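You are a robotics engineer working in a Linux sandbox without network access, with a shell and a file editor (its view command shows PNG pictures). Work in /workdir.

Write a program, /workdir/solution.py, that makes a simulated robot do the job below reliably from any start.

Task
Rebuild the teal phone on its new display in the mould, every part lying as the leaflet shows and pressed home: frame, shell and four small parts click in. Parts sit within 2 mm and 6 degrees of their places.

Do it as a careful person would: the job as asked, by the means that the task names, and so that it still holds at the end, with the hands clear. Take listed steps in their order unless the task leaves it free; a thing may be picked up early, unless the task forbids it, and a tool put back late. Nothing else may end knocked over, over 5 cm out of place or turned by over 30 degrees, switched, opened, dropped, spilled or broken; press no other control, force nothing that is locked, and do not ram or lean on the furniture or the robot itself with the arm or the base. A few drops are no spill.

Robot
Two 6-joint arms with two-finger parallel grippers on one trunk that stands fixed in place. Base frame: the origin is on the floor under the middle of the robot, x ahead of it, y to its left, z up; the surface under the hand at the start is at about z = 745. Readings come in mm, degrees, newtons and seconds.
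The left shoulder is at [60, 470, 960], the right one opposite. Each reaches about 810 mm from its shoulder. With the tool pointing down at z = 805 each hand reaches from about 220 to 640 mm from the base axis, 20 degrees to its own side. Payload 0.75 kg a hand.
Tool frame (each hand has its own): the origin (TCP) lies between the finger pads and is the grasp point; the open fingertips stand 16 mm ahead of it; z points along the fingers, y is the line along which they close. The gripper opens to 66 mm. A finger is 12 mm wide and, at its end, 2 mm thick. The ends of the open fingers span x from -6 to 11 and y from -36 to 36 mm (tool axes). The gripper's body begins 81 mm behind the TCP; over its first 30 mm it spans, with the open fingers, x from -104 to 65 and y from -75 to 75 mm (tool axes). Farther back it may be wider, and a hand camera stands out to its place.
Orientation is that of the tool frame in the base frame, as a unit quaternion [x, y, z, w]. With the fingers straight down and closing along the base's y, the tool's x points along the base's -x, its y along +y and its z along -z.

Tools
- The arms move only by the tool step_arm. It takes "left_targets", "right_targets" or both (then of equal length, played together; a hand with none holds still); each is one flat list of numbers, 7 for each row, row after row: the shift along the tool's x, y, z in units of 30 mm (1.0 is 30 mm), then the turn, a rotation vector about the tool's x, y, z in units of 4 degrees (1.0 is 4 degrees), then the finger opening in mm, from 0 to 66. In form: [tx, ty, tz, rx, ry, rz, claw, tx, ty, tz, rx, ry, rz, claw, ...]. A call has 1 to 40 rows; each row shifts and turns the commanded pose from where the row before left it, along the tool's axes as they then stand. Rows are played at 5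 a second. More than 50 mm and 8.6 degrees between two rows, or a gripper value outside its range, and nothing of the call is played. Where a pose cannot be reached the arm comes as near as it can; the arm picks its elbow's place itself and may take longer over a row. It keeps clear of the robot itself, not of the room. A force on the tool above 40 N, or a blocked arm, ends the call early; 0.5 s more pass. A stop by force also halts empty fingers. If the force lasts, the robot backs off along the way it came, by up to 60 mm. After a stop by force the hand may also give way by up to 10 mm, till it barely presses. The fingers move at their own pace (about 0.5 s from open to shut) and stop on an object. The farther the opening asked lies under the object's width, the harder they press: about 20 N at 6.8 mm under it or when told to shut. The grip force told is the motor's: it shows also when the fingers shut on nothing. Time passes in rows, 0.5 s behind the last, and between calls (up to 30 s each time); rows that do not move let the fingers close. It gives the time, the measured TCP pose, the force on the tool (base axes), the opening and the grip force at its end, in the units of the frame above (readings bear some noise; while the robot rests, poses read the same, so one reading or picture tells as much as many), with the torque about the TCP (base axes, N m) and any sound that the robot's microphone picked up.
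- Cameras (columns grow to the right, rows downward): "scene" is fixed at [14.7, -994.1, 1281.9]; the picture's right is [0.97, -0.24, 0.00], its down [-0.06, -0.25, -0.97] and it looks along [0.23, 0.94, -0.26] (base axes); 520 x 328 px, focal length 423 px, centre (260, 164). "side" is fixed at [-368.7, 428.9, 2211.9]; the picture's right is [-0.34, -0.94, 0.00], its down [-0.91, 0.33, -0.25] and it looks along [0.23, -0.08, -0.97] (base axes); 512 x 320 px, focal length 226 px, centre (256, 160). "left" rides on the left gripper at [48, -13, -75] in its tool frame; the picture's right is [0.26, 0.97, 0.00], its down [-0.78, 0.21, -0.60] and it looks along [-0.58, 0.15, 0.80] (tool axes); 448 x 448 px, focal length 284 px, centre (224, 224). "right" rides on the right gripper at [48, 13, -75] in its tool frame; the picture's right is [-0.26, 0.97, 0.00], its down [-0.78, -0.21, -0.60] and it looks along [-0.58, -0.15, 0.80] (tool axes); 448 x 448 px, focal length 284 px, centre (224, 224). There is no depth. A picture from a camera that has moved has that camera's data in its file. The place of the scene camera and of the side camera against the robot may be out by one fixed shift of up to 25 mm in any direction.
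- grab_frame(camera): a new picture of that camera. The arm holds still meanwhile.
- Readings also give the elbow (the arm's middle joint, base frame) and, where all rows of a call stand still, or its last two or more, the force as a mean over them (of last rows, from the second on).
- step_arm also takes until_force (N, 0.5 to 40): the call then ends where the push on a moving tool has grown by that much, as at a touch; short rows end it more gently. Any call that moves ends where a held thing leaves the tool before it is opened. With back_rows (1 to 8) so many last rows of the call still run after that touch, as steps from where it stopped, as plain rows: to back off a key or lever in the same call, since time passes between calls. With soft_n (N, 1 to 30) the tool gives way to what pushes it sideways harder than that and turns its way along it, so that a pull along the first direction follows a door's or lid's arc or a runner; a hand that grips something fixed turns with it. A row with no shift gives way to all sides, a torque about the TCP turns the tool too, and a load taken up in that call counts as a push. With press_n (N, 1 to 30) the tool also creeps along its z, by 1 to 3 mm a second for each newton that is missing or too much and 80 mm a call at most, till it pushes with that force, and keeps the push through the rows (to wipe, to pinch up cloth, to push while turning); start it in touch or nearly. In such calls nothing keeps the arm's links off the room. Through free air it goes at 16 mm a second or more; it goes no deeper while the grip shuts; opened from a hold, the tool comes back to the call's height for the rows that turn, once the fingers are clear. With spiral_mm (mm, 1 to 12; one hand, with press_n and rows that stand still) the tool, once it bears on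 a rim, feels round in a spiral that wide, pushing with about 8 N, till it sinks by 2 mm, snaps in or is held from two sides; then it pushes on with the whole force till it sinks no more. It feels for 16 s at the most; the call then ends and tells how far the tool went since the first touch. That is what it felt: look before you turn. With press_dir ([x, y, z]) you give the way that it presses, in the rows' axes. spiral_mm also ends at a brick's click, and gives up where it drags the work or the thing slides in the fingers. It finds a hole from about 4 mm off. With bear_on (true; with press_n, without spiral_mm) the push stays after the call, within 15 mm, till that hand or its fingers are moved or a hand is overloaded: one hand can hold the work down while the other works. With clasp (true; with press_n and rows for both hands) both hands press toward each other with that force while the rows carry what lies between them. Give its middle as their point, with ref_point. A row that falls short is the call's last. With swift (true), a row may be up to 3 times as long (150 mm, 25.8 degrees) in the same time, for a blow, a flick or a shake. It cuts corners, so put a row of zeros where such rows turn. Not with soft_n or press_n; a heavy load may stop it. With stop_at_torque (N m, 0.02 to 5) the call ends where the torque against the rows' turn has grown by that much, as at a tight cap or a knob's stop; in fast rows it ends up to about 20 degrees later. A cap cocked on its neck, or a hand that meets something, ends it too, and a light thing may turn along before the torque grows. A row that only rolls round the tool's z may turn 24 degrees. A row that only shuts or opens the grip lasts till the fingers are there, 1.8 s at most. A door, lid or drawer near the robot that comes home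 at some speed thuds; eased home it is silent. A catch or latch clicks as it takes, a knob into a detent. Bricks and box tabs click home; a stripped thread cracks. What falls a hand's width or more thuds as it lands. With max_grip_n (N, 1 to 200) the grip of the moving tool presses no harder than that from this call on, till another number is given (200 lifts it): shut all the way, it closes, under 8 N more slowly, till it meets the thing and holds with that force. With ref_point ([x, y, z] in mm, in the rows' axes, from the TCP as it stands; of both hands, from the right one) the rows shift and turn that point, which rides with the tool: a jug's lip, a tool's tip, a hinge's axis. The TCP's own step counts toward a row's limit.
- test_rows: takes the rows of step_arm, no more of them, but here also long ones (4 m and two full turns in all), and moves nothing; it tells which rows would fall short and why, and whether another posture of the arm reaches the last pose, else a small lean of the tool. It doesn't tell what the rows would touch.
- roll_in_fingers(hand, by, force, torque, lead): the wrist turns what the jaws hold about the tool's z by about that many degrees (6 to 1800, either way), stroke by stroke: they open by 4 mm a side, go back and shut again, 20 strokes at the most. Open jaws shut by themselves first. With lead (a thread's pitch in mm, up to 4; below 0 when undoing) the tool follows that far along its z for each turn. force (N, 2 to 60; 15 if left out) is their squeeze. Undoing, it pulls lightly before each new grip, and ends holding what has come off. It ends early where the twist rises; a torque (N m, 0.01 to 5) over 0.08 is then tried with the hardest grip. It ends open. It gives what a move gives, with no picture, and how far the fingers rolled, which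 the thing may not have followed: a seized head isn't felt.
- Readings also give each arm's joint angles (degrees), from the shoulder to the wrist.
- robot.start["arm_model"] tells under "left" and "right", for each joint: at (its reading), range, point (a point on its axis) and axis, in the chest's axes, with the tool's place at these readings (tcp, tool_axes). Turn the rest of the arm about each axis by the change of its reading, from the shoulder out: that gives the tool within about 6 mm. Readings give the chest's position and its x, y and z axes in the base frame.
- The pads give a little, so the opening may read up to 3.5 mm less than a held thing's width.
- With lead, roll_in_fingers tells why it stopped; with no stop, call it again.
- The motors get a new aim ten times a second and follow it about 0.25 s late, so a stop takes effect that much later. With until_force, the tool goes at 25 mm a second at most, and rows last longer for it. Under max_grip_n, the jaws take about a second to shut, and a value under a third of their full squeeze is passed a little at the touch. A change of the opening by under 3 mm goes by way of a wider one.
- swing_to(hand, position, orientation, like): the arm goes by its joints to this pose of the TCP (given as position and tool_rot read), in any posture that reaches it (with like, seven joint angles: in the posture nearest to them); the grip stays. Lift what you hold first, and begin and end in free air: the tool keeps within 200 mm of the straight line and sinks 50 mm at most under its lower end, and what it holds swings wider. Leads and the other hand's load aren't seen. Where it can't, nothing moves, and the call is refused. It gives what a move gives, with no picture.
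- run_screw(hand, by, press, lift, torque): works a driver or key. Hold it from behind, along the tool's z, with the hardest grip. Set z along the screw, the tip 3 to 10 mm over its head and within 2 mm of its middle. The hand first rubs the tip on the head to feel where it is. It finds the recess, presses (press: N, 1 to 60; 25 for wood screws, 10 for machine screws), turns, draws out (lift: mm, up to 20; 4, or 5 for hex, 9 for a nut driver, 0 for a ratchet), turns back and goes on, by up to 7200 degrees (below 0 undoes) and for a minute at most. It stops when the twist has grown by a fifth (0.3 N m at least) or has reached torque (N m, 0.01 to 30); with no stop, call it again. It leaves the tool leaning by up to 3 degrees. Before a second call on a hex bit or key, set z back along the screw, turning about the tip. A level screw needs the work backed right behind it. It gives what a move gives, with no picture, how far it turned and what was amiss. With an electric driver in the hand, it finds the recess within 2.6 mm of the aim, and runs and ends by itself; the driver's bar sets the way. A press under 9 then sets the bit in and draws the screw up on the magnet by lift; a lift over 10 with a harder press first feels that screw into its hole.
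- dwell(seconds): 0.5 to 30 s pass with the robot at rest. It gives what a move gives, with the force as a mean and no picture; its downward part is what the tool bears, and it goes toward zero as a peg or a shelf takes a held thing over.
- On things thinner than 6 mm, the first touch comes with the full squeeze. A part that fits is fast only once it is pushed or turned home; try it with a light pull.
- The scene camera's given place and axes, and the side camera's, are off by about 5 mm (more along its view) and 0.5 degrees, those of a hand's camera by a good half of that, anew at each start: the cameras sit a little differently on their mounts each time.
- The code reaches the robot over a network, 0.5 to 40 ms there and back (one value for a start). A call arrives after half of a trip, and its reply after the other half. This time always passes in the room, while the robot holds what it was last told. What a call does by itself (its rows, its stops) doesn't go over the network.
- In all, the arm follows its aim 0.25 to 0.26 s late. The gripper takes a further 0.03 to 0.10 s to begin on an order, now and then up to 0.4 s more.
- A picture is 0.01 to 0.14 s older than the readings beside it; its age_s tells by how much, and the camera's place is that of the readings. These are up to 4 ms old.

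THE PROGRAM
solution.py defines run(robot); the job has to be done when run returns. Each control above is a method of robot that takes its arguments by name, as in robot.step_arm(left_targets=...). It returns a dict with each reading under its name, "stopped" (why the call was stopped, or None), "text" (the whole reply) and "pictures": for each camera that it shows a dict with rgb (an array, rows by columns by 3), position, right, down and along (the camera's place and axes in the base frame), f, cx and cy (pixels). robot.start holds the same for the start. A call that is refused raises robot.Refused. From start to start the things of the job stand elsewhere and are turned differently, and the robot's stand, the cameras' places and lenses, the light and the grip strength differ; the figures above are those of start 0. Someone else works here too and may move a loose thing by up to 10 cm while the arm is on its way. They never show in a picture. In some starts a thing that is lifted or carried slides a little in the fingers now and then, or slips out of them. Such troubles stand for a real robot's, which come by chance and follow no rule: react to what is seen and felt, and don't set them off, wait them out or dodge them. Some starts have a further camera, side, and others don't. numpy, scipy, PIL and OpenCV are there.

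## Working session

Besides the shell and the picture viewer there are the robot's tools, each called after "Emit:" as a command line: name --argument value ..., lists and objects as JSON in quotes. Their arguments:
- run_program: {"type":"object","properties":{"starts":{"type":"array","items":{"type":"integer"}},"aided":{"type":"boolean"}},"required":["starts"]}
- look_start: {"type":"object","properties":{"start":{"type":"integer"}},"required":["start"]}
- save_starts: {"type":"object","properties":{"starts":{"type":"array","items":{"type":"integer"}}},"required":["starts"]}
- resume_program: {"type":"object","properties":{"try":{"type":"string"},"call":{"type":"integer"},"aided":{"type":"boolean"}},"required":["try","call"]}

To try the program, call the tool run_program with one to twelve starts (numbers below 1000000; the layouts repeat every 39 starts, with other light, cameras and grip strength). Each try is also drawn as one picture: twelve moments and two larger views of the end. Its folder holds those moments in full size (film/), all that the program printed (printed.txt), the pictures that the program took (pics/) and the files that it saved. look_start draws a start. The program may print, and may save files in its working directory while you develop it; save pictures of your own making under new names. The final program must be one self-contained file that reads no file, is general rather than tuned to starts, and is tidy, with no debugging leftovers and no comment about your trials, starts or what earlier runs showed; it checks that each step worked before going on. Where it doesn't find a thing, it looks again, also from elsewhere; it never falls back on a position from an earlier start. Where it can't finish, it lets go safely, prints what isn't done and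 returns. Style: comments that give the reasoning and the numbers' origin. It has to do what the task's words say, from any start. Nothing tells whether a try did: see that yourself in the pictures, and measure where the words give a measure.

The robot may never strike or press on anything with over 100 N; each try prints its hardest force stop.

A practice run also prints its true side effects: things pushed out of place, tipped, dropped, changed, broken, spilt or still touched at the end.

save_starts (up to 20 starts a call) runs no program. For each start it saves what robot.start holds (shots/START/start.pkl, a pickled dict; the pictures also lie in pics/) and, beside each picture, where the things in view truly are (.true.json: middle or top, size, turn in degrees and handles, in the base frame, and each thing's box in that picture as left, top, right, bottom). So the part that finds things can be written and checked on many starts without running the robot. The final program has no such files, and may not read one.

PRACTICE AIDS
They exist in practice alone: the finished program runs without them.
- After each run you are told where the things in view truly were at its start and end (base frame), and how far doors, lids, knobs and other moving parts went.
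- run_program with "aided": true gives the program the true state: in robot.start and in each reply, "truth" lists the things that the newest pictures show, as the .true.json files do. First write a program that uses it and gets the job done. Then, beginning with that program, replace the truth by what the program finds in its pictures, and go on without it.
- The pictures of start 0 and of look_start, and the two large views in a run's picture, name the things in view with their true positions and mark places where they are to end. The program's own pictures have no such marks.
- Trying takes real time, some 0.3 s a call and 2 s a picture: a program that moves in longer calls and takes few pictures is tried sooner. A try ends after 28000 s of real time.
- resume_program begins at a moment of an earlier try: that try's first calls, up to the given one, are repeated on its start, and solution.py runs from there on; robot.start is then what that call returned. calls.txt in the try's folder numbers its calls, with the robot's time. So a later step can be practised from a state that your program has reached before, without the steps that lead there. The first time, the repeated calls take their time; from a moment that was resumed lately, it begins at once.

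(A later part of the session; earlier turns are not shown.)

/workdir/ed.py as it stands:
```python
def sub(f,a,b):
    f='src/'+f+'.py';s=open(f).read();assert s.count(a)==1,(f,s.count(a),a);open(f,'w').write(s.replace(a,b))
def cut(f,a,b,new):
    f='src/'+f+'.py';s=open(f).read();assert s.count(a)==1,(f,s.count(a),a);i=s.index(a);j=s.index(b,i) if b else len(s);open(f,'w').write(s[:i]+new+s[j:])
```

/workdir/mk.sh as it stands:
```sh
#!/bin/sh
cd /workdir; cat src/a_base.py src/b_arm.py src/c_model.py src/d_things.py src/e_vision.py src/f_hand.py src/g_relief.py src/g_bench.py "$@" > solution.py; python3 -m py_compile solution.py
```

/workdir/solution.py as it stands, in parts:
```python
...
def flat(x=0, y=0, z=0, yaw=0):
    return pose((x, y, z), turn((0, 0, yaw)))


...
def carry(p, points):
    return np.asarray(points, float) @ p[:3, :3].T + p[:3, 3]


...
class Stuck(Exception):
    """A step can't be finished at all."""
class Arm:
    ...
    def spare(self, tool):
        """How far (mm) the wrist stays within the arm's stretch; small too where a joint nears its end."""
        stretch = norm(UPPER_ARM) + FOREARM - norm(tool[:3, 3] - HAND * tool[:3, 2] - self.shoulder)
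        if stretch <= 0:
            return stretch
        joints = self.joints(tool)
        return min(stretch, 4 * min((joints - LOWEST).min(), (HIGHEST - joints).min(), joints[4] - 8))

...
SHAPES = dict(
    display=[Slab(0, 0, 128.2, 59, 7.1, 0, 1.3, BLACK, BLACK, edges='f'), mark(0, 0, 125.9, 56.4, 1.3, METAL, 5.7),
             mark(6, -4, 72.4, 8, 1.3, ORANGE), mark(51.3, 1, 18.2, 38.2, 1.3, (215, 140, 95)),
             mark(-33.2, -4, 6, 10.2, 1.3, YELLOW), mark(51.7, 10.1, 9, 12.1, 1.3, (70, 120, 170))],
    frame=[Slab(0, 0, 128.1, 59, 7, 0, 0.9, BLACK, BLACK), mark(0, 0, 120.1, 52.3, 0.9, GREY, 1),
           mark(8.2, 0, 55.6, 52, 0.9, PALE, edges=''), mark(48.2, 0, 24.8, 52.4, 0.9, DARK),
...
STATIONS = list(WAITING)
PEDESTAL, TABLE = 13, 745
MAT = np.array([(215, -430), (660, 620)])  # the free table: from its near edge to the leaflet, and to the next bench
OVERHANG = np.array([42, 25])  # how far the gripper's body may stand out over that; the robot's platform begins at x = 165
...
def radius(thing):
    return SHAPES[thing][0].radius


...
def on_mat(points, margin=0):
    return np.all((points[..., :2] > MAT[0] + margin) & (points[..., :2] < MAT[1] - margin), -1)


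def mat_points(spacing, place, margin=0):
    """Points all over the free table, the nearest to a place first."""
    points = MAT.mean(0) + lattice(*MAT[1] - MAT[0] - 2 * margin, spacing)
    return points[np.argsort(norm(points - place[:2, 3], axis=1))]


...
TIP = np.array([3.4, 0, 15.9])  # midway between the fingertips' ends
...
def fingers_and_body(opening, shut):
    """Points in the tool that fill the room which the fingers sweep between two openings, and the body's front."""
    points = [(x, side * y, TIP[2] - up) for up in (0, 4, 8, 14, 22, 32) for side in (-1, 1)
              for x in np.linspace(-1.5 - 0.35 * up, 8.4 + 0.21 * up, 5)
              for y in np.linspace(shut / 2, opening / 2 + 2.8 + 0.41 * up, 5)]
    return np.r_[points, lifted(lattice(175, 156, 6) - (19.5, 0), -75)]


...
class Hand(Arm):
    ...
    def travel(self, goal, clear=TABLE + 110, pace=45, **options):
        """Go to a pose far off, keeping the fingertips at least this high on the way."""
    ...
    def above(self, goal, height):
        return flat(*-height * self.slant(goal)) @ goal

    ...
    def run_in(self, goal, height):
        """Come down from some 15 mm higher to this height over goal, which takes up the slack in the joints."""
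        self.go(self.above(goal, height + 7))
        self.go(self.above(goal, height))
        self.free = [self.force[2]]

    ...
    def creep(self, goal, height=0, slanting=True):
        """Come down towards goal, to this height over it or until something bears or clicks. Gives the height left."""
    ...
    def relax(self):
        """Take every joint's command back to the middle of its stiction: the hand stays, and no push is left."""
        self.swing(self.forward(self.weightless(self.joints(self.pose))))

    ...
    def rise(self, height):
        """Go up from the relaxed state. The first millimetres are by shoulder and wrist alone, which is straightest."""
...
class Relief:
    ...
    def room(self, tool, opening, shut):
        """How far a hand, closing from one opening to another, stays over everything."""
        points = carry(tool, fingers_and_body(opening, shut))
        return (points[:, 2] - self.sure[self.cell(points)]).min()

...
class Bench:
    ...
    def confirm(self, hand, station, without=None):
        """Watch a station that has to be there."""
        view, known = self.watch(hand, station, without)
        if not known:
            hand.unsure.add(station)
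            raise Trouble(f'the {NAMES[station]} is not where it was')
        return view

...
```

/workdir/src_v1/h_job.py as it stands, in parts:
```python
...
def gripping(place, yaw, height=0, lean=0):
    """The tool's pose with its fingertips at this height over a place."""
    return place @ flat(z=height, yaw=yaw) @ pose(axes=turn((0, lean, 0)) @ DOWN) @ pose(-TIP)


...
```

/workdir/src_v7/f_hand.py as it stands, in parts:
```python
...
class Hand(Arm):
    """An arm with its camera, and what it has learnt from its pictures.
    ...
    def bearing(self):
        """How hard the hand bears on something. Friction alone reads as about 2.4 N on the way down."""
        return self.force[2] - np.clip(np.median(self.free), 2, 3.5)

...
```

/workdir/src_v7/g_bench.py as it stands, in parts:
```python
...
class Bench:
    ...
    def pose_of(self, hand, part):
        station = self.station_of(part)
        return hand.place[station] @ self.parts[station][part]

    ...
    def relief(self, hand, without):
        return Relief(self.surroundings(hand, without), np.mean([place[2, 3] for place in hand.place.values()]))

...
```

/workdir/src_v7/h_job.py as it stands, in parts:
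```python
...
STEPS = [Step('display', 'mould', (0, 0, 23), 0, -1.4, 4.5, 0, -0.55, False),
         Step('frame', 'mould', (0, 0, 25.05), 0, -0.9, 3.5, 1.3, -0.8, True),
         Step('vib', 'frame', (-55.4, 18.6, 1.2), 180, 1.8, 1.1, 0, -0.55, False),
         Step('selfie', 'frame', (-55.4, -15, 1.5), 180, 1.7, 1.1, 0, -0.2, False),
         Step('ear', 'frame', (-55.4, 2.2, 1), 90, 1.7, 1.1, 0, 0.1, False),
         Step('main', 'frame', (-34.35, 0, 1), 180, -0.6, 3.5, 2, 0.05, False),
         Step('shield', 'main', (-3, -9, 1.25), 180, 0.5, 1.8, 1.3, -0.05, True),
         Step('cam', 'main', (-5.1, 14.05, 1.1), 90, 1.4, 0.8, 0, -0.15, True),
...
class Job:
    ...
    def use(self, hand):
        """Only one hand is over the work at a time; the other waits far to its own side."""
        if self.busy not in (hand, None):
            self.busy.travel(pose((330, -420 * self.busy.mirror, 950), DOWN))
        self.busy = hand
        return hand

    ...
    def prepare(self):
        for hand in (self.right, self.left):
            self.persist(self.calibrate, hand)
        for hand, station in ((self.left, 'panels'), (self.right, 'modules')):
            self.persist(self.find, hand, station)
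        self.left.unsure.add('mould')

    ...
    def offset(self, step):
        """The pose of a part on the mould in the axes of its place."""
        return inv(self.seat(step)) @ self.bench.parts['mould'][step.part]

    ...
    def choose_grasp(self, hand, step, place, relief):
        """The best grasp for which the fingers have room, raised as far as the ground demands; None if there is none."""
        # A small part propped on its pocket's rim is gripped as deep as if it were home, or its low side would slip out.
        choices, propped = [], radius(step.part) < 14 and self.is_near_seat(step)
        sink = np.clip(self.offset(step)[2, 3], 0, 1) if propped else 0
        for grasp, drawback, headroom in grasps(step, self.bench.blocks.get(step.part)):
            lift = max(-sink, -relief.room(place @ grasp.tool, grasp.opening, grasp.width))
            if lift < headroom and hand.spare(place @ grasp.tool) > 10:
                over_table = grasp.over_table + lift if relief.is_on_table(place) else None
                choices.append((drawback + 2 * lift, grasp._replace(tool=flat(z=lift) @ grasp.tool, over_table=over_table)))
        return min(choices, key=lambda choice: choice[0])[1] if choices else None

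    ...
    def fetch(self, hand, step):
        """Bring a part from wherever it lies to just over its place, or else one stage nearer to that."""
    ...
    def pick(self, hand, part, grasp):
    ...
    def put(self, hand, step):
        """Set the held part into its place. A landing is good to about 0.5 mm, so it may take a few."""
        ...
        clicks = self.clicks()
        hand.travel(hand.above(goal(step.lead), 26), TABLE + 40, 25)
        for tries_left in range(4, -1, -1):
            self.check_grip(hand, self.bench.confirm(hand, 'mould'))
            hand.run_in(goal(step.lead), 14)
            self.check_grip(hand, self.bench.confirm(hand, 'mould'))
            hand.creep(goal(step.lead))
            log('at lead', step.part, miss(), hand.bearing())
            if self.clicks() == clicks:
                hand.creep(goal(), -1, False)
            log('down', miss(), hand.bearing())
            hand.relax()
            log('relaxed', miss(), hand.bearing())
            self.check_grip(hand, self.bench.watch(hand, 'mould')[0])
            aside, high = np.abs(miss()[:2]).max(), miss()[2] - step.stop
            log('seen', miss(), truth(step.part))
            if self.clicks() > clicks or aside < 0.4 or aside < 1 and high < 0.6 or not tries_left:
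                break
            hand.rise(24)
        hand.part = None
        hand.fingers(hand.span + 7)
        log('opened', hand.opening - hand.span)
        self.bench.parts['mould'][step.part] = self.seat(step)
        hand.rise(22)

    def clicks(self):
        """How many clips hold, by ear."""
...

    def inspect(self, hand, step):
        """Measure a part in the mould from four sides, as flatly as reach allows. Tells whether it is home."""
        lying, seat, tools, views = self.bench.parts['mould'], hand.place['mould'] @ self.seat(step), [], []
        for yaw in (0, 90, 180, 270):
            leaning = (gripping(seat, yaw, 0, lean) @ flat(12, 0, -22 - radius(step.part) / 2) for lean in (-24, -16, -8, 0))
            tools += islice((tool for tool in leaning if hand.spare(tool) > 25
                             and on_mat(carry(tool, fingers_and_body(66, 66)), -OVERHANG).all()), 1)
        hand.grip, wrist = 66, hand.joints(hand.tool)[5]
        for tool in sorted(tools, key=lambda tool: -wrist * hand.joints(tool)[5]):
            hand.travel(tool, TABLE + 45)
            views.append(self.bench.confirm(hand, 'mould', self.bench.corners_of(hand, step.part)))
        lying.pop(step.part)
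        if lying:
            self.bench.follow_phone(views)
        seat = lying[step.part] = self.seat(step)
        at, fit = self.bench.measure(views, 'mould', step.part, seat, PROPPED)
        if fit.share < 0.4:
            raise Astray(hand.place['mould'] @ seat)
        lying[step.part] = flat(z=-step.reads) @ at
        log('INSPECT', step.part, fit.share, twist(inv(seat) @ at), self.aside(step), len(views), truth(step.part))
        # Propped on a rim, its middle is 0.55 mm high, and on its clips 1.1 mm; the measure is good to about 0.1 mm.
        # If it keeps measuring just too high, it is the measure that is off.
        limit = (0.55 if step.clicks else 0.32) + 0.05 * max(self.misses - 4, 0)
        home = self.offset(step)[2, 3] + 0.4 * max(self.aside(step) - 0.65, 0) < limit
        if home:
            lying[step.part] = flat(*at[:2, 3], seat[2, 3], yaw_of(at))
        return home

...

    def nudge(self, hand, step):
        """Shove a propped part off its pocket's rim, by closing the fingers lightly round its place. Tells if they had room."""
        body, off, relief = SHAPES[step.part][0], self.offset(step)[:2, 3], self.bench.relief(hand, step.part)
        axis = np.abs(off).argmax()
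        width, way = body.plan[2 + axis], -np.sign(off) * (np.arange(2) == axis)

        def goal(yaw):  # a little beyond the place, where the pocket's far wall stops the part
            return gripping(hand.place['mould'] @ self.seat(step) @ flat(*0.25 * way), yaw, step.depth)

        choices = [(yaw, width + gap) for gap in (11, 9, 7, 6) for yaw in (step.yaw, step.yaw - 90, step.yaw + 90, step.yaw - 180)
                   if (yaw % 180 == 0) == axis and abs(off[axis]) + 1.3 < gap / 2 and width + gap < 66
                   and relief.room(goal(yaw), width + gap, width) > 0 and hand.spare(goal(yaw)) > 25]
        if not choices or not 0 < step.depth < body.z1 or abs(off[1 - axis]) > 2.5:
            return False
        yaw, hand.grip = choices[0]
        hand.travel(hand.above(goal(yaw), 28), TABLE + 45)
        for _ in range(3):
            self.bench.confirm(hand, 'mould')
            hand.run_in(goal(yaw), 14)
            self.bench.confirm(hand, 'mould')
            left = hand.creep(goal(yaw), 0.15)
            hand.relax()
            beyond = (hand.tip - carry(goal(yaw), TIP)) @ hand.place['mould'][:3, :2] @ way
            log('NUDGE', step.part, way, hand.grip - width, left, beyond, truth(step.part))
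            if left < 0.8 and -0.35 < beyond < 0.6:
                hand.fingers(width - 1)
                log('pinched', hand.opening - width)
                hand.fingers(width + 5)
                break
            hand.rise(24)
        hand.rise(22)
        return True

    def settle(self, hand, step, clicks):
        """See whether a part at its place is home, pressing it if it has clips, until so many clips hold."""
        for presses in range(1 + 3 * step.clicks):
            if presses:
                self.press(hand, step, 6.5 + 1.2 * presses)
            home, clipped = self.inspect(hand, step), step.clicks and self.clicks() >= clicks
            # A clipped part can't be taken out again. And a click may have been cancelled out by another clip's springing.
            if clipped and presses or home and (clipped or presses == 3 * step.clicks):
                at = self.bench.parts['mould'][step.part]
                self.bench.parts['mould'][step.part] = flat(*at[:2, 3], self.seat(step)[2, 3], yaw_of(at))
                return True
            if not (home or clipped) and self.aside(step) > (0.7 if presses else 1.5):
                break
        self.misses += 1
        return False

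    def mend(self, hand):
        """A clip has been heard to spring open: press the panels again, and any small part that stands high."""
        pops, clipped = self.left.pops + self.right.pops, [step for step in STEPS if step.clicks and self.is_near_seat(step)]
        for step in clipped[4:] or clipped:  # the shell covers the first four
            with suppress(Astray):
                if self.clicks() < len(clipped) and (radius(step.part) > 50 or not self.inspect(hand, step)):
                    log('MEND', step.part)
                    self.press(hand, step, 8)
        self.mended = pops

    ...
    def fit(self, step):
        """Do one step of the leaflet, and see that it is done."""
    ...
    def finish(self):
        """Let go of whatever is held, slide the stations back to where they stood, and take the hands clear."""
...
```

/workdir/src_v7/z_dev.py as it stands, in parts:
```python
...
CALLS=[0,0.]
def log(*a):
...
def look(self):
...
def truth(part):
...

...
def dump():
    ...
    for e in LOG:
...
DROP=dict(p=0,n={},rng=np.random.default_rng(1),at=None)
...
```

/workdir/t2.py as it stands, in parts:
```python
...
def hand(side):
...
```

```bash
cd /workdir && cat > x14.py <<'EOF'
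MODE=dict(m=None)
_fingers=Hand.fingers
def fingers(self,opening,force=200):
    if MODE['m'] and self.part is None and self.span and abs(opening-self.span-7)<1e-6:
        m,MODE['m']=MODE['m'],None
        if m=='squeeze':
            _fingers(self,0,200);self.look();log('SQUEEZED',self.opening,self.bearing(),self.sounds,truth('shield'),truth('main'))
        _fingers(self,opening,8 if m!='plain' else 200);self.look();log('OPENED',m,self.opening,self.sounds,truth('shield'),truth('main'))
    else:_fingers(self,opening,force)
Hand.fingers=fingers
def run(robot):
  try:
    J=Job(robot);J.prepare();S={s.part:s for s in STEPS}
    for p in('display','frame','main'):J.fit(S[p]);log('DONE',p)
    h,step=J.use(J.right),S['shield'];c=J.clicks()
    for m in('soft','soft','soft','squeeze','plain','squeeze','plain'):
        J.trim=np.zeros(2);J.fetch(h,step);MODE['m']=m;J.trim=np.zeros(2);J.put(h,step);J.inspect(h,step)
        if J.clicks()>c:break
    log('STATE',m,J.clicks()-c)
    g=J.choose_grasp(h,step,J.bench.pose_of(h,'shield'),J.bench.relief(h,'shield'));J.pick(h,'shield',g);h.look()
    log('PULLED',truth('shield'),truth('main'),truth('frame'))
  except (Trouble,Stuck) as e:log('STUCK',repr(e))
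  except Exception:
    import traceback;log('CRASH',traceback.format_exc())
  finally:dump()
EOF
./mk.sh src/h_job.py src/z_dev.py x14.py && python3 chk.py
```

```text
attrs {'__dict__', '_replace', 'CORNER', 'SIZE'}
unused ['save', 'restore', 'run', 'finish', 'HANDS']
```

Emit:
run_program --starts '[11,14,18,19]' --aided true

```text
start 11: the program ran to its end; ended at 461 s after 465 calls; force stops 0; side effects: ph shield is still touched; picture: runs/034_start11/film.png
truly, at the start (base frame, mm): small display middle [435.0, 394.0, 759.0], turned -115.0 degrees; earpiece middle [424.0, -119.0, 760.0], turned -74.0 degrees; selfie camera middle [436.0, -163.0, 760.0], turned -74.0 degrees; vibration motor middle [411.0, -75.0, 760.0], turned -74.0 degrees; main board middle [542.0, -44.0, 759.0], turned -74.0 degrees; charging board middle [557.0, -97.0, 760.0], turned -74.0 degrees; headphone jack middle [451.0, -213.0, 760.0], turned -74.0 degrees; slim battery middle [577.0, -169.0, 760.0], turned -74.0 degrees; mid frame middle [517.0, 356.0, 760.0], turned -115.0 degrees; main camera middle [465.0, -59.0, 760.0], turned -74.0 degrees; shield lid middle [479.0, -109.0, 759.0], turned -74.0 degrees; loudspeaker middle [494.0, -161.0, 760.0], turned -74.0 degrees; teal phone shell middle [599.0, 319.0, 762.0], turned -115.0 degrees; camera glass middle [508.0, -211.0, 759.0], turned -74.0 degrees; module rest middle [507.0, -128.0, 751.0], turned -74.0 degrees; display mould middle [510.0, 105.0, 758.0], turned -90.0 degrees
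truly, at the end (base frame, mm): small display middle [283.0, -41.0, 768.0], turned -89.0 degrees; main board middle [283.0, -6.0, 782.0], turned -89.0 degrees; charging board middle [498.0, -252.0, 760.0], turned -84.0 degrees; slim battery middle [505.0, -326.0, 760.0], turned -84.0 degrees; mid frame middle [283.0, -41.0, 771.0], turned -89.0 degrees; shield lid middle [274.0, -3.0, 784.0], turned -89.0 degrees; loudspeaker middle [424.0, -304.0, 760.0], turned -84.0 degrees; teal phone shell middle [599.0, 319.0, 762.0], turned -115.0 degrees; display mould middle [283.0, -41.0, 758.0], turned -89.0 degrees; panel rest middle [517.0, 356.0, 751.0], turned -115.0 degrees; module rest middle [444.0, -274.0, 751.0], turned -84.0 degrees

start 14: the program ran to its end; ended at 788 s after 612 calls; force stops 0; side effects: ph shield is still touched; picture: runs/034_start14/film.png
truly, at the start (base frame, mm): small display middle [396.0, 370.0, 759.0], turned -96.0 degrees; main board middle [580.0, -73.0, 759.0], turned -83.0 degrees; slim battery middle [596.0, -202.0, 760.0], turned -83.0 degrees; mid frame middle [486.0, 361.0, 760.0], turned -96.0 degrees; teal phone shell middle [575.0, 352.0, 762.0], turned -96.0 degrees; panel rest middle [486.0, 361.0, 751.0], turned -96.0 degrees; display mould middle [510.0, 105.0, 758.0], turned -90.0 degrees; red phone middle [650.0, -675.0, 785.0], turned -90.0 degrees; yellow phone middle [650.0, -765.0, 785.0], turned -90.0 degrees
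truly, at the end (base frame, mm): small display middle [295.0, -37.0, 768.0], turned -86.0 degrees; main board middle [293.0, -2.0, 780.0], turned -87.0 degrees; slim battery middle [503.0, -331.0, 760.0], turned -89.0 degrees; mid frame middle [295.0, -37.0, 771.0], turned -86.0 degrees; shield lid middle [283.0, 1.0, 783.0], turned -87.0 degrees; teal phone shell middle [575.0, 352.0, 762.0], turned -96.0 degrees; display mould middle [295.0, -36.0, 758.0], turned -86.0 degrees; panel rest middle [486.0, 361.0, 751.0], turned -96.0 degrees; module rest middle [446.0, -274.0, 751.0], turned -89.0 degrees

start 18: the program ran to its end; ended at 589 s after 577 calls; force stops 0; side effects: ph shield is still touched; picture: runs/034_start18/film.png
truly, at the start (base frame, mm): small display middle [517.0, 362.0, 759.0], turned -71.0 degrees; earpiece middle [374.0, -90.0, 760.0], turned -68.0 degrees; vibration motor middle [357.0, -47.0, 760.0], turned -68.0 degrees; main board middle [484.0, -3.0, 759.0], turned -68.0 degrees; charging board middle [504.0, -55.0, 760.0], turned -68.0 degrees; headphone jack middle [410.0, -181.0, 760.0], turned -68.0 degrees; slim battery middle [532.0, -124.0, 760.0], turned -68.0 degrees; mid frame middle [602.0, 391.0, 760.0], turned -71.0 degrees; main camera middle [409.0, -26.0, 760.0], turned -68.0 degrees; shield lid middle [428.0, -75.0, 759.0], turned -68.0 degrees; loudspeaker middle [448.0, -125.0, 760.0], turned -68.0 degrees; teal phone shell middle [687.0, 421.0, 762.0], turned -71.0 degrees; camera glass middle [468.0, -173.0, 759.0], turned -68.0 degrees; panel rest middle [602.0, 391.0, 751.0], turned -71.0 degrees; display mould middle [560.0, 155.0, 758.0], turned -90.0 degrees; module rest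 middle [458.0, -91.0, 751.0], turned -68.0 degrees
truly, at the end (base frame, mm): small display middle [280.0, -44.0, 768.0], turned -89.0 degrees; main board middle [280.0, -9.0, 781.0], turned -90.0 degrees; charging board middle [471.0, -235.0, 760.0], turned -76.0 degrees; slim battery middle [490.0, -306.0, 760.0], turned -75.0 degrees; mid frame middle [280.0, -44.0, 771.0], turned -89.0 degrees; shield lid middle [270.0, -6.0, 783.0], turned -90.0 degrees; teal phone shell middle [687.0, 421.0, 762.0], turned -71.0 degrees; display mould middle [279.0, -44.0, 758.0], turned -89.0 degrees; module rest middle [421.0, -265.0, 751.0], turned -75.0 degrees; panel rest middle [602.0, 391.0, 751.0], turned -71.0 degrees

start 19: the program ran to its end; ended at 524 s after 527 calls; force stops 0; side effects: ph shield is still touched; picture: runs/034_start19/film.png
truly, at the start (base frame, mm): small display middle [446.0, 317.0, 759.0], turned -81.0 degrees; earpiece middle [394.0, -162.0, 760.0], turned -68.0 degrees; selfie camera middle [411.0, -204.0, 760.0], turned -68.0 degrees; vibration motor middle [376.0, -119.0, 760.0], turned -68.0 degrees; main board middle [503.0, -74.0, 759.0], turned -68.0 degrees; charging board middle [524.0, -126.0, 760.0], turned -68.0 degrees; headphone jack middle [430.0, -253.0, 760.0], turned -68.0 degrees; slim battery middle [551.0, -195.0, 760.0], turned -68.0 degrees; mid frame middle [535.0, 330.0, 760.0], turned -81.0 degrees; main camera middle [428.0, -98.0, 760.0], turned -68.0 degrees; shield lid middle [448.0, -146.0, 759.0], turned -68.0 degrees; loudspeaker middle [468.0, -196.0, 760.0], turned -68.0 degrees; teal phone shell middle [624.0, 344.0, 762.0], turned -81.0 degrees; camera glass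 middle [487.0, -245.0, 759.0], turned -68.0 degrees; display mould middle [510.0, 105.0, 758.0], turned -90.0 degrees; panel rest middle [535.0, 330.0, 751.0], turned -81.0 degrees
truly, at the end (base frame, mm): small display middle [288.0, -41.0, 768.0], turned -89.0 degrees; main board middle [287.0, -6.0, 779.0], turned -88.0 degrees; charging board middle [481.0, -234.0, 760.0], turned -79.0 degrees; slim battery middle [495.0, -306.0, 760.0], turned -79.0 degrees; mid frame middle [288.0, -41.0, 771.0], turned -88.0 degrees; shield lid middle [278.0, -3.0, 781.0], turned -88.0 degrees; teal phone shell middle [624.0, 344.0, 762.0], turned -81.0 degrees; display mould middle [288.0, -41.0, 758.0], turned -89.0 degrees; panel rest middle [535.0, 330.0, 751.0], turned -81.0 degrees; module rest middle [429.0, -260.0, 751.0], turned -79.0 degrees
```

```bash
cd /workdir; for s in 11 14 18 19; do echo == $s; awk '/grasp shield/{p=1} p' runs/034_start$s/log.txt | grep -E "down|seen|TEXT|SQUEEZED|OPENED|INSPECT|STATE|PULLED|gripped|STUCK|CRASH" | sed -E 's/^([0-9]+) [0-9]+s /\1 /; s/\.0([],])/\1/g' | cut -c1-190; done
```

```text
== 11
353 gripped 0.00 [0.26 0.45 -0.15]
386 down [-0.56 -0.03 -0.05] 3.40
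388 seen [-0.53 -0.29 0.62] T [273, -4, 774] yaw -88.0 tilt 1 [772, 775]
390 OPENED soft 32.10 0 T [273, -4, 774] yaw -88.0 tilt 0 [773, 775] T [282, -7, 772] yaw -89.0 tilt 0 [770, 773]
400 INSPECT shield 0.89 [-0.10 -0.35 1.01 -0.22 -0.63 0.41] 0.41 4 T [273, -4, 774] yaw -88.0 tilt 0 [773, 775]
417 gripped -0.30 [-0.08 0.10 0.38]
434 down [-0.47 -0.12 0.81] 3.00
436 seen [-0.49 -0.30 0.88] T [273, -3, 773] yaw -89.0 tilt 1 [772, 775]
437 TEXT ['heard: snap'] None
438 OPENED soft 32.30 1 T [273, -3, 774] yaw -89.0 tilt 0 [773, 775] T [282, -6, 772] yaw -89.0 tilt 0 [770, 773]
448 INSPECT shield 0.88 [-0.52 -0.20 1.08 -0.16 -0.50 -0.19] 0.58 4 T [273, -3, 774] yaw -89.0 tilt 0 [773, 775]
448 STATE soft 1
461 gripped 0.00 [0.62 0.05 -0.56]
465 PULLED T [274, -3, 784] yaw -89.0 tilt 0 [783, 786] T [283, -6, 782] yaw -89.0 tilt 0 [781, 784] T [283, -41, 771] yaw -89.0 tilt 0 [769, 774]
== 14
495 gripped -0.30 [0.08 0.01 -0.37]
529 down [-0.04 0.01 0.91] 3.20
531 seen [0.04 -0.21 0.59] T [284, 1, 773] yaw -87.0 tilt 1 [772, 775]
533 OPENED soft 32.30 0 T [284, 1, 774] yaw -87.0 tilt 0 [773, 775] T [293, -2, 772] yaw -87.0 tilt 0 [770, 773]
544 INSPECT shield 0.88 [0.14 -0.19 0.92 -0.34 -1.19 0.37] 0.25 4 T [284, 1, 774] yaw -87.0 tilt 0 [773, 775]
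561 gripped -0.30 [-0.58 0.44 0.20]
580 down [-0.30 -0.35 0.55] 3.20
582 seen [-0.54 -0.13 0.37] T [284, 1, 773] yaw -87.0 tilt 0 [772, 775]
583 TEXT ['heard: snap'] None
584 OPENED soft 32.10 1 T [283, 1, 774] yaw -87.0 tilt 0 [773, 775] T [293, -2, 772] yaw -87.0 tilt 0 [770, 773]
595 INSPECT shield 0.88 [-0.29 -0.10 0.96 -0.71 -1.19 -0.26] 0.39 4 T [283, 1, 774] yaw -87.0 tilt 0 [773, 775]
595 STATE soft 1
608 gripped 0.10 [-0.63 -0.04 -0.41]
612 PULLED T [283, 1, 783] yaw -87.0 tilt 0 [781, 784] T [293, -2, 780] yaw -87.0 tilt 0 [779, 782] T [295, -37, 771] yaw -86.0 tilt 0 [769, 774]
== 18
412 gripped -0.20 [-0.46 -0.09 -0.09]
445 down [-0.45 0.35 1.08] 3.40
447 seen [-0.24 0.13 0.52] T [269, -6, 773] yaw -89.0 tilt 0 [772, 775]
449 OPENED soft 32.00 0 T [269, -6, 774] yaw -90.0 tilt 0 [773, 775] T [278, -9, 772] yaw -89.0 tilt 0 [770, 773]
460 INSPECT shield 0.89 [0.11 0.26 0.85 -0.41 -1.62 -0.24] 0.31 4 T [269, -6, 774] yaw -90.0 tilt 0 [773, 775]
477 gripped -0.20 [-0.51 -0.76 -0.39]
496 down [-0.43 0.22 0.35] 3.90
498 seen [-0.55 0.36 0.03] T [270, -6, 773] yaw -90.0 tilt 2 [772, 775]
500 OPENED soft 31.60 0 T [270, -7, 774] yaw -89.0 tilt 0 [772, 775] T [279, -9, 771] yaw -90.0 tilt 0 [770, 773]
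510 INSPECT shield 0.88 [0.18 -0.13 0.86 -0.23 -1.39 1.11] 0.43 4 T [270, -7, 774] yaw -89.0 tilt 0 [773, 775]
527 gripped -0.40 [-0.42 -0.50 -0.35]
545 down [-0.85 -0.33 1.06] 3.20
547 seen [-0.56 -0.08 0.22] T [270, -6, 773] yaw -90.0 tilt 0 [772, 775]
548 TEXT ['heard: snap'] None
549 OPENED soft 31.90 1 T [271, -6, 774] yaw -90.0 tilt 0 [772, 775] T [280, -9, 771] yaw -90.0 tilt 0 [770, 773]
560 INSPECT shield 0.88 [-0.40 -0.02 0.87 -0.17 -1.24 -0.51] 0.56 4 T [270, -6, 774] yaw -90.0 tilt 0 [773, 775]
560 STATE soft 1
573 gripped -0.20 [-0.75 -0.41 0.49]
577 PULLED T [270, -6, 783] yaw -90.0 tilt 0 [782, 784] T [280, -9, 781] yaw -90.0 tilt 0 [779, 782] T [280, -44, 771] yaw -89.0 tilt 0 [769, 774]
== 19
357 gripped -0.20 [0.29 0.05 -0.11]
396 down [-1.47 -0.12 0.28] 4.70
398 seen [-0.67 0.14 0.28] T [278, -2, 773] yaw -88.0 tilt 1 [772, 775]
400 OPENED soft 32.20 0 T [278, -3, 774] yaw -87.0 tilt 0 [773, 775] T [287, -5, 772] yaw -88.0 tilt 0 [770, 773]
411 INSPECT shield 0.79 [-0.03 0.23 0.67 -0.42 -1.51 0.46] 0.32 4 T [278, -3, 774] yaw -88.0 tilt 0 [773, 775]
428 gripped -0.10 [0.45 -0.27 -0.21]
445 down [-0.33 0.02 0.38] 4.00
447 seen [-0.59 0.19 0.35] T [278, -3, 773] yaw -89.0 tilt 1 [772, 775]
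449 OPENED soft 32.40 0 T [278, -3, 774] yaw -89.0 tilt 0 [773, 775] T [288, -6, 772] yaw -89.0 tilt 0 [770, 773]
460 INSPECT shield 0.86 [-0.11 0.35 0.76 0.10 -1.39 -0.30] 0.40 4 T [278, -3, 774] yaw -89.0 tilt 0 [773, 775]
477 gripped -0.20 [0.21 0.41 -0.17]
496 down [-0.41 0.15 -0.05] 4.50
498 seen [-0.45 0.53 -0.10] T [279, -3, 773] yaw -89.0 tilt 1 [772, 775]
499 TEXT ['heard: snap'] None
500 OPENED soft 32.10 1 T [279, -3, 774] yaw -89.0 tilt 0 [773, 775] T [288, -6, 772] yaw -89.0 tilt 0 [770, 773]
511 INSPECT shield 0.87 [-0.26 0.64 0.80 -0.41 -1.39 -0.26] 0.70 4 T [279, -3, 774] yaw -89.0 tilt 0 [773, 775]
511 STATE soft 1
524 gripped 0.00 [-0.77 -0.41 0.31]
527 PULLED T [278, -3, 781] yaw -88.0 tilt 0 [780, 782] T [287, -6, 779] yaw -88.0 tilt 0 [777, 780] T [288, -41, 771] yaw -88.0 tilt 0 [769, 774]
```

```bash
cd /workdir && for p in frame cam speaker shell glass; do echo == $p; for d in runs/03[23]_*; do s=$(awk "/grasp $p/{p=1} /DONE $p/{p=0} p" $d/log.txt | grep -E "down |seen |heard|opened|INSPECT $p|touch|  press" | sed -E 's/^([0-9]+) [0-9]+s //; s/ yaw.*//; s/INSPECT \w+ [0-9.]+ \[\S+ \S+ (\S+) .*T \[.*, ([0-9]+)\.0\]/I(\1,\2)/; s/seen \[\S+ \S+ (\S+)\] T \[.*, ([0-9]+)\.0\]/s(\1,\2)/; s/down \[\S+ \S+ (\S+)\] (\S+)/d(\1,\2)/; s/TEXT ..heard: (.*).. None/<\1>/; s/opened.*/open/; s/touch \w+ \[\S+ \S+ (\S+)\] (\S+)/t(\2)/; s/ *press /p/; s/(\.[0-9])[0-9]/\1/g' | tr '\n' ' ' | cut -c1-170); [ -n "$s" ] && echo "${d:5:3}:${d:14} $s"; done; done
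```

```text
== frame
032:0 <snap> d(0.5,0.9) s(0.0,772) open I(-0.7,771) 
032:2 d(1.0,2.8) <snap> s(0.3,772) open I(-0.8,771) 
032:26 d(0.5,2.6) <snap> s(-0.6,772) open I(-0.8,771) 
032:3 d(1.8,4.5) s(1.2,773) open I(0.3,773) <snap> t(5.6) I(-0.7,771) 
032:40 d(0.7,3.7) <snap> s(-0.4,771) open I(-0.7,771) 
032:43 d(1.5,4.0) s(-5.8,773) d(-0.7,-0.5) s(-6.1,773) 
032:44 d(1.3,5.6) <snap> s(-0.6,771) open I(-0.8,771) 
032:5 <snap> d(0.8,2.5) s(-0.0,772) open I(-0.8,771) 
032:6 d(1.7,3.6) s(1.2,773) open I(0.3,773) t(2.5) <snap> p7.3 I(-0.7,771) 
032:7 <snap> d(0.6,1.5) s(0.3,772) open I(-0.7,771) 
033:11 d(1.5,3.2) s(1.4,773) open I(0.3,773) <snap> t(9.0) I(-0.7,771) 
033:13 d(1.0,2.9) s(1.1,773) open I(0.4,773) <snap> t(3.1) I(-0.7,771) 
033:14 d(1.0,4.6) s(1.2,773) open I(0.3,773) t(2.6) <snap> p2.3 I(-0.8,771) 
033:15 <snap> d(0.5,3.8) s(2.1,774) open I(-0.8,771) 
033:16 d(1.0,3.5) s(1.6,773) open I(0.3,773) t(2.6) <snap> p6.8 I(-0.8,771) 
033:17 d(1.6,3.0) s(0.9,773) open I(0.3,773) <snap> t(7.3) I(-0.8,771) 
033:18 <snap> d(0.5,2.5) s(-0.0,772) open I(-0.7,771) 
033:19 d(0.6,5.6) s(0.5,773) open I(0.3,773) <snap> t(7.1) I(-0.7,771) 
== cam
032:26 I(0.7,774) <snap> d(-0.2,0.5) s(-0.6,774) open I(-0.1,773) 
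032:40 <snap> d(-0.3,0.5) s(-0.2,774) open I(-0.1,773) 
032:5 d(0.9,3.4) s(0.7,774) open I(-0.2,773) <snap> t(5.4) I(-0.1,773) 
032:6 <snap> d(-0.0,1.5) s(-0.4,773) open I(-0.1,773) 
033:11 <snap> d(0.7,0.4) s(0.4,774) open I(-0.2,773) 
033:13 <snap> d(0.1,2.2) s(0.2,774) <pop> open t(3.9) p7.3 p8.0 I(-0.0,773) I(-0.0,773) <snap> t(3.4) I(-0.0,773) 
033:14 <snap> d(-0.0,1.3) s(-0.1,774) open I(-0.2,773) 
033:15 <snap> d(0.0,2.0) s(-0.6,774) open I(-0.2,773) 
033:16 <snap> d(0.2,0.8) s(-0.2,774) open I(-0.0,773) 
033:17 <snap> d(0.2,0.8) s(0.1,773) open I(0.0,773) 
033:18 d(1.0,4.8) s(1.1,774) d(1.2,5.1) <snap> s(1.0,774) <pop> open t(7.0) p8.6 t(6.3) p7.6 p9.1 I(1.0,775) <snap> t(0.6) I(-0.2,773) 
033:19 <snap> d(0.5,2.5) s(-0.1,774) open I(-0.2,773) 
== speaker
032:26 <snap> d(0.5,1.6) s(0.5,772) open I(-0.0,773) 
032:40 <snap> d(-0.0,0.8) s(-0.5,773) open I(-0.1,773) 
032:5 <snap> d(0.4,5.8) <pop> s(0.6,773) <snap> open I(-0.0,773) 
032:6 d(1.0,2.7) s(0.6,773) open I(0.9,774) <snap> t(1.6) I(-0.1,773) 
033:11 <snap> d(0.5,1.8) s(1.0,772) open I(-0.2,773) 
033:13 d(1.0,4.2) s(1.1,774) d(0.8,2.7) s(1.1,773) d(0.9,3.9) s(1.2,773) d(1.5,3.9) s(1.6,773) d(1.0,6.7) s(1.5,773) open I(0.9,774) <snap> t(6.9) I(-0.3,773) 
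033:14 <snap> d(0.3,1.6) s(0.8,772) open I(-0.1,773) 
033:15 <snap> d(0.8,0.8) s(1.1,773) open I(-0.4,773) 
033:16 d(1.2,5.0) s(1.0,773) open I(0.9,774) <snap> t(1.0) I(-0.2,773) 
033:17 <snap> d(1.0,0.8) s(0.2,773) open I(-0.3,773) 
033:18 d(0.3,3.3) s(0.3,773) open I(-0.4,772) <snap> t(6.4) I(-0.2,773) 
033:19 <snap> d(1.1,0.1) s(0.4,773) open I(-0.2,773) 
== shell
032:26 d(0.3,2.7) <snap> s(-0.5,774) open I(-0.9,774) 
032:40 <snap> d(1.1,-0.8) s(0.4,774) open I(-0.5,774) 
032:5 d(1.5,2.7) <snap> s(-0.1,774) open I(-0.5,774) 
032:6 d(0.7,3.2) <snap> s(-0.3,774) open I(-0.6,774) 
033:11 d(1.6,3.1) <snap> s(1.6,775) open I(-0.8,774) 
033:13 I(0.6,776) d(0.8,2.6) s(1.8,776) <snap> d(-0.3,2.3) s(0.1,774) open I(-0.7,774) 
033:14 d(0.8,3.0) s(0.6,775) open I(0.5,775) <snap> t(6.7) I(-0.3,774) 
033:15 <snap> d(0.2,3.3) s(0.0,774) open I(-0.8,774) 
033:16 d(1.4,2.9) s(0.8,775) open I(0.5,775) <snap> t(0.0) I(-0.3,774) 
033:17 <snap> d(0.5,0.6) s(-0.0,774) open I(-0.7,774) 
033:18 d(1.8,3.7) s(1.3,775) open I(0.6,775) <snap> t(2.1) I(-0.6,774) 
033:19 d(0.5,2.7) s(0.5,775) open I(0.3,775) <snap> t(3.9) I(-0.6,774) 
== glass
032:26 <snap> d(-0.4,3.7) s(-0.4,778) open I(-0.3,778) 
032:40 d(1.0,5.7) s(1.4,779) d(0.7,4.7) s(1.0,779) d(1.4,2.9) s(1.0,779) d(1.2,6.1) s(1.5,780) open I(0.9,779) <snap> t(3.3) I(-0.3,778) 
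032:5 d(1.0,3.0) s(0.9,779) open I(0.8,779) <snap> t(1.2) I(-0.2,778) 
032:6 <snap> d(-0.0,-0.9) s(-0.8,778) open I(-0.2,778) 
033:11 <snap> d(-0.1,0.8) s(-0.8,778) open I(-0.3,778) 
033:13 <snap> d(0.4,1.8) s(0.2,778) open I(-0.3,778) 
033:14 <snap> d(0.8,3.3) <pop> s(0.6,779) <snap> open I(-0.3,778) 
033:15 d(0.4,3.6) s(0.3,779) open I(0.8,779) <snap> t(0.4) I(-0.2,778) 
033:16 d(1.4,7.2) s(1.8,780) d(1.5,3.4) s(1.1,779) d(2.3,2.8) s(2.1,780) d(1.4,2.9) s(2.8,781) d(1.8,3.2) s(1.5,779) open I(0.9,779) <snap> t(2.2) I(-0.2,778) 
033:17 <snap> d(0.5,1.0) s(-0.0,778) open I(-0.4,778) 
033:18 <snap> d(0.3,3.5) s(0.0,778) open I(-0.2,778) 
033:19 <snap> d(0.0,0.1) s(-0.1,778) open I(-0.3,778) 
```

```bash
cd /workdir && cat > e6.py <<'EOF'
from ed import *
sub('h_job',"(-3, -9, 1.25), 180, 0.5, 1.8, 1.3, -0.05, True)","(-3, -9, 1.25), 180, 0.5, 2.3, 2.3, -0.05, True)")
sub('h_job',"""            if self.clicks() == clicks:
                hand.creep(goal(), -1, False)""","""            # The shield has no guides, and is let go just over its clips: let go under load, they can take before it is down.
            if self.clicks() == clicks and step.stop < step.lead:
                hand.creep(goal(), -1, False)""")
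sub('h_job',"if self.clicks() > clicks or aside < 0.4 or aside < 1 and high < 0.6 or not tries_left:",
 "in_guides = aside < 1 and high < 0.6 and step.stop < step.lead\n            if self.clicks() > clicks or aside < 0.4 or in_guides or not tries_left:")
sub('h_job',"""            tools += islice((tool for tool in leaning if hand.spare(tool) > 25
                             and on_mat(carry(tool, fingers_and_body(66, 66)), -OVERHANG).all()), 1)""",
"""            tools += islice((tool for tool in leaning if hand.spare(tool) > 25
                             and clears_platform(carry(tool, fingers_and_body(66, 66)))), 1)""")
sub('d_things',"""def mat_points(""","""def clears_platform(points):
    return np.all(on_mat(points, -OVERHANG) | (points[:, 2] > PLATFORM + 15))


def mat_points(""")
sub('d_things',"PEDESTAL, TABLE = 13, 745","PEDESTAL, TABLE, PLATFORM = 13, 745, 833  # heights")
sub('h_job',"""        for step in clipped[4:] or clipped:  # the shell covers the first four
            with suppress(Astray):
                if self.clicks() < len(clipped) and (radius(step.part) > 50 or not self.inspect(hand, step)):""",
"""        for step in reversed(clipped[4:] or clipped):  # the shell covers the first four
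            suspect = radius(step.part) > 50 or step.part not in self.done
            with suppress(Astray):
                if self.clicks() < len(clipped) and (suspect or not self.inspect(hand, step)):""")
sub('h_job','''press the panels again, and any small part that stands high."""''','''press the part in work and the panels again, and any other that stands high."""''')
cut('h_job','    def nudge(','    def settle(','''    def nudge(self, hand, step):
        """Shove a propped part off its pocket's rim, by closing the fingers lightly round its place. Tells if they could."""
        body, off, relief = SHAPES[step.part][0], self.offset(step)[:2, 3], self.bench.relief(hand, step.part)
        axis = np.abs(off).argmax()
        width, way = body.plan[2 + axis], -np.sign(off) * (np.arange(2) == axis)

        def goal(yaw, further=0):  # a little beyond the place, where the pocket's far wall stops the part
            return gripping(hand.place['mould'] @ self.seat(step) @ flat(*(0.25 + further) * way), yaw, step.depth)

        choices = [(yaw, width + gap) for gap in (7, 9, 11) for yaw in step.yaw + np.array([0, -90, 90, -180])
                   if (yaw % 180 == 0) == axis and abs(off[axis]) + 1.5 < gap / 2 and width + gap < 66
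                   and relief.room(goal(yaw), width + gap, width) > 0 and hand.spare(goal(yaw)) > 25]
        if not choices or not 0 < step.depth < body.z1 or abs(off[1 - axis]) > 2.5:
            return False
        (yaw, hand.grip), further = choices[0], 0
        hand.travel(hand.above(goal(yaw), 28), TABLE + 45)
        for _ in range(3):
            self.bench.confirm(hand, 'mould')
            hand.run_in(goal(yaw, further), 14)
            self.bench.confirm(hand, 'mould')
            left = hand.creep(goal(yaw, further), 0.15)
            hand.relax()
            beyond = (hand.tip - carry(goal(yaw), TIP)) @ hand.place['mould'][:3, :2] @ way
            log('NUDGE', step.part, way, hand.grip - width, left, beyond, truth(step.part))
            if step.depth + left < body.z1 - 0.35 and -0.35 < beyond < 0.6:
                hand.fingers(width - 1)
                log('pinched', hand.opening - width)
                hand.fingers(width + 5)
                hand.rise(22)
                return True
            further -= 0.6 * np.clip(beyond, -1, 1)
            hand.rise(24)
        return False

''')
sub('h_job',"""            if lift < headroom and hand.spare(place @ grasp.tool) > 10:""","""            if propped and grasp.opening > grasp.width + 7:  # a finger might come down outside the frame, and catch on it
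                drawback += 1
            if lift < headroom and hand.spare(place @ grasp.tool) > 10:""")
EOF
python3 e6.py
cat > x15.py <<'EOF'
_use=Job.use
def use(self,hand):
    if CALLS[1]>3600 and hand and not getattr(self,'over',0):self.over=1;raise Stuck('test time')
    return _use(self,hand)
Job.use=use
def run(robot):
  try:
    DROP['rng']=np.random.default_rng(int(abs(robot.start['left_position'][0])*10+abs(robot.start['right_position'][1])*10));DROP['p']=0.3
    J=Job(robot)
    try:
        J.prepare()
        for step in STEPS:
            J.fit(step);log('DONE',step.part)
    except Stuck as e:log('STUCK',repr(e))
    J.finish();log('FINISHED',J.clicks(),len(J.done))
  except (Trouble,Stuck) as e:log('STUCK',repr(e))
  except Exception:
    import traceback;log('CRASH',traceback.format_exc())
  finally:dump()
EOF
./mk.sh src/h_job.py src/z_dev.py x15.py && python3 chk.py; cat > t.py <<'EOF'
exec(open('solution.py').read())
class A(Arm):
    def __init__(s):s.shoulder=np.array([60,-470,960.]);s.mirror=1
h=A()
for x in (245,265,285,300):
  for st in STEPS[2:12]:
    host=flat(0,0,25.05) if st.host=='frame' else flat(0,0,25.05)@flat(-34.35,0,1)
    seat=flat(x,-45,745,-90)@host@flat(*st.at);o=[]
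    for yaw in (0,90,180,270):
        o.append(next((l for l in(-24,-16,-8,0) for t in [gripping(seat,yaw,0,l)@flat(12,0,-22-radius(st.part)/2)] if h.spare(t)>25 and clears_platform(carry(t,fingers_and_body(66,66)))),None))
    print(st.part,o,end='; ')
  print()
EOF
python3 t.py
```

```text
attrs {'_replace', 'CORNER', '__dict__', 'SIZE'}
unused ['save', 'restore', 'run', 'HANDS']
vib [-8, -16, -24, -24]; selfie [-8, -16, -16, -24]; ear [-8, -16, -16, -24]; main [-16, -24, -24, -24]; shield [-16, -24, -24, -24]; cam [-16, -24, -24, -24]; charge [-24, -24, -24, -24]; speaker [-24, -24, -24, -24]; jack [-24, -16, -24, -24]; batt [-24, -24, -24, -24]; 
vib [-8, -16, -24, -16]; selfie [-8, -16, -24, -24]; ear [-8, -16, -24, -24]; main [-16, -24, -24, -24]; shield [-16, -24, -24, -24]; cam [-8, -24, -24, -24]; charge [-24, -24, -24, -24]; speaker [-24, -24, -24, -24]; jack [-24, -16, -24, -24]; batt [-24, -24, -24, -24]; 
vib [-8, -24, -24, -16]; selfie [-8, -16, -24, -24]; ear [-8, -16, -24, -16]; main [-8, -24, -24, -24]; shield [-8, -24, -24, -24]; cam [-8, -24, -24, -24]; charge [-24, -24, -24, -24]; speaker [-24, -24, -24, -24]; jack [-24, -24, -24, -24]; batt [-24, -24, -24, -24]; 
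vib [0, -24, -24, -8]; selfie [-8, -16, -24, -16]; ear [-8, -24, -24, -16]; main [-8, -24, -24, -24]; shield [-8, -24, -24, -24]; cam [-8, -24, -24, -16]; charge [-24, -24, -24, -24]; speaker [-24, -24, -24, -24]; jack [-24, -24, -24, -24]; batt [-16, -24, -24, -24]; 
```

```bash
cd /workdir && sed -i 's/PLATFORM + 15/PLATFORM + 25/' src/d_things.py && ./mk.sh src/h_job.py src/z_dev.py x15.py && python3 t.py | head -2
```

```text
vib [-8, -16, -24, -24]; selfie [-8, -16, -16, -24]; ear [-8, -16, -16, -24]; main [-16, -16, -16, -24]; shield [-16, -16, -16, -24]; cam [-16, -16, -24, -24]; charge [-16, -16, -16, -24]; speaker [-16, -16, -16, -24]; jack [-24, -16, -24, -24]; batt [-24, -24, -24, -24]; 
vib [-8, -16, -24, -16]; selfie [-8, -16, -24, -24]; ear [-8, -16, -24, -24]; main [-16, -16, -24, -24]; shield [-16, -16, -24, -24]; cam [-8, -16, -24, -24]; charge [-24, -16, -24, -24]; speaker [-16, -16, -16, -24]; jack [-24, -16, -24, -24]; batt [-24, -24, -24, -24]; 
```

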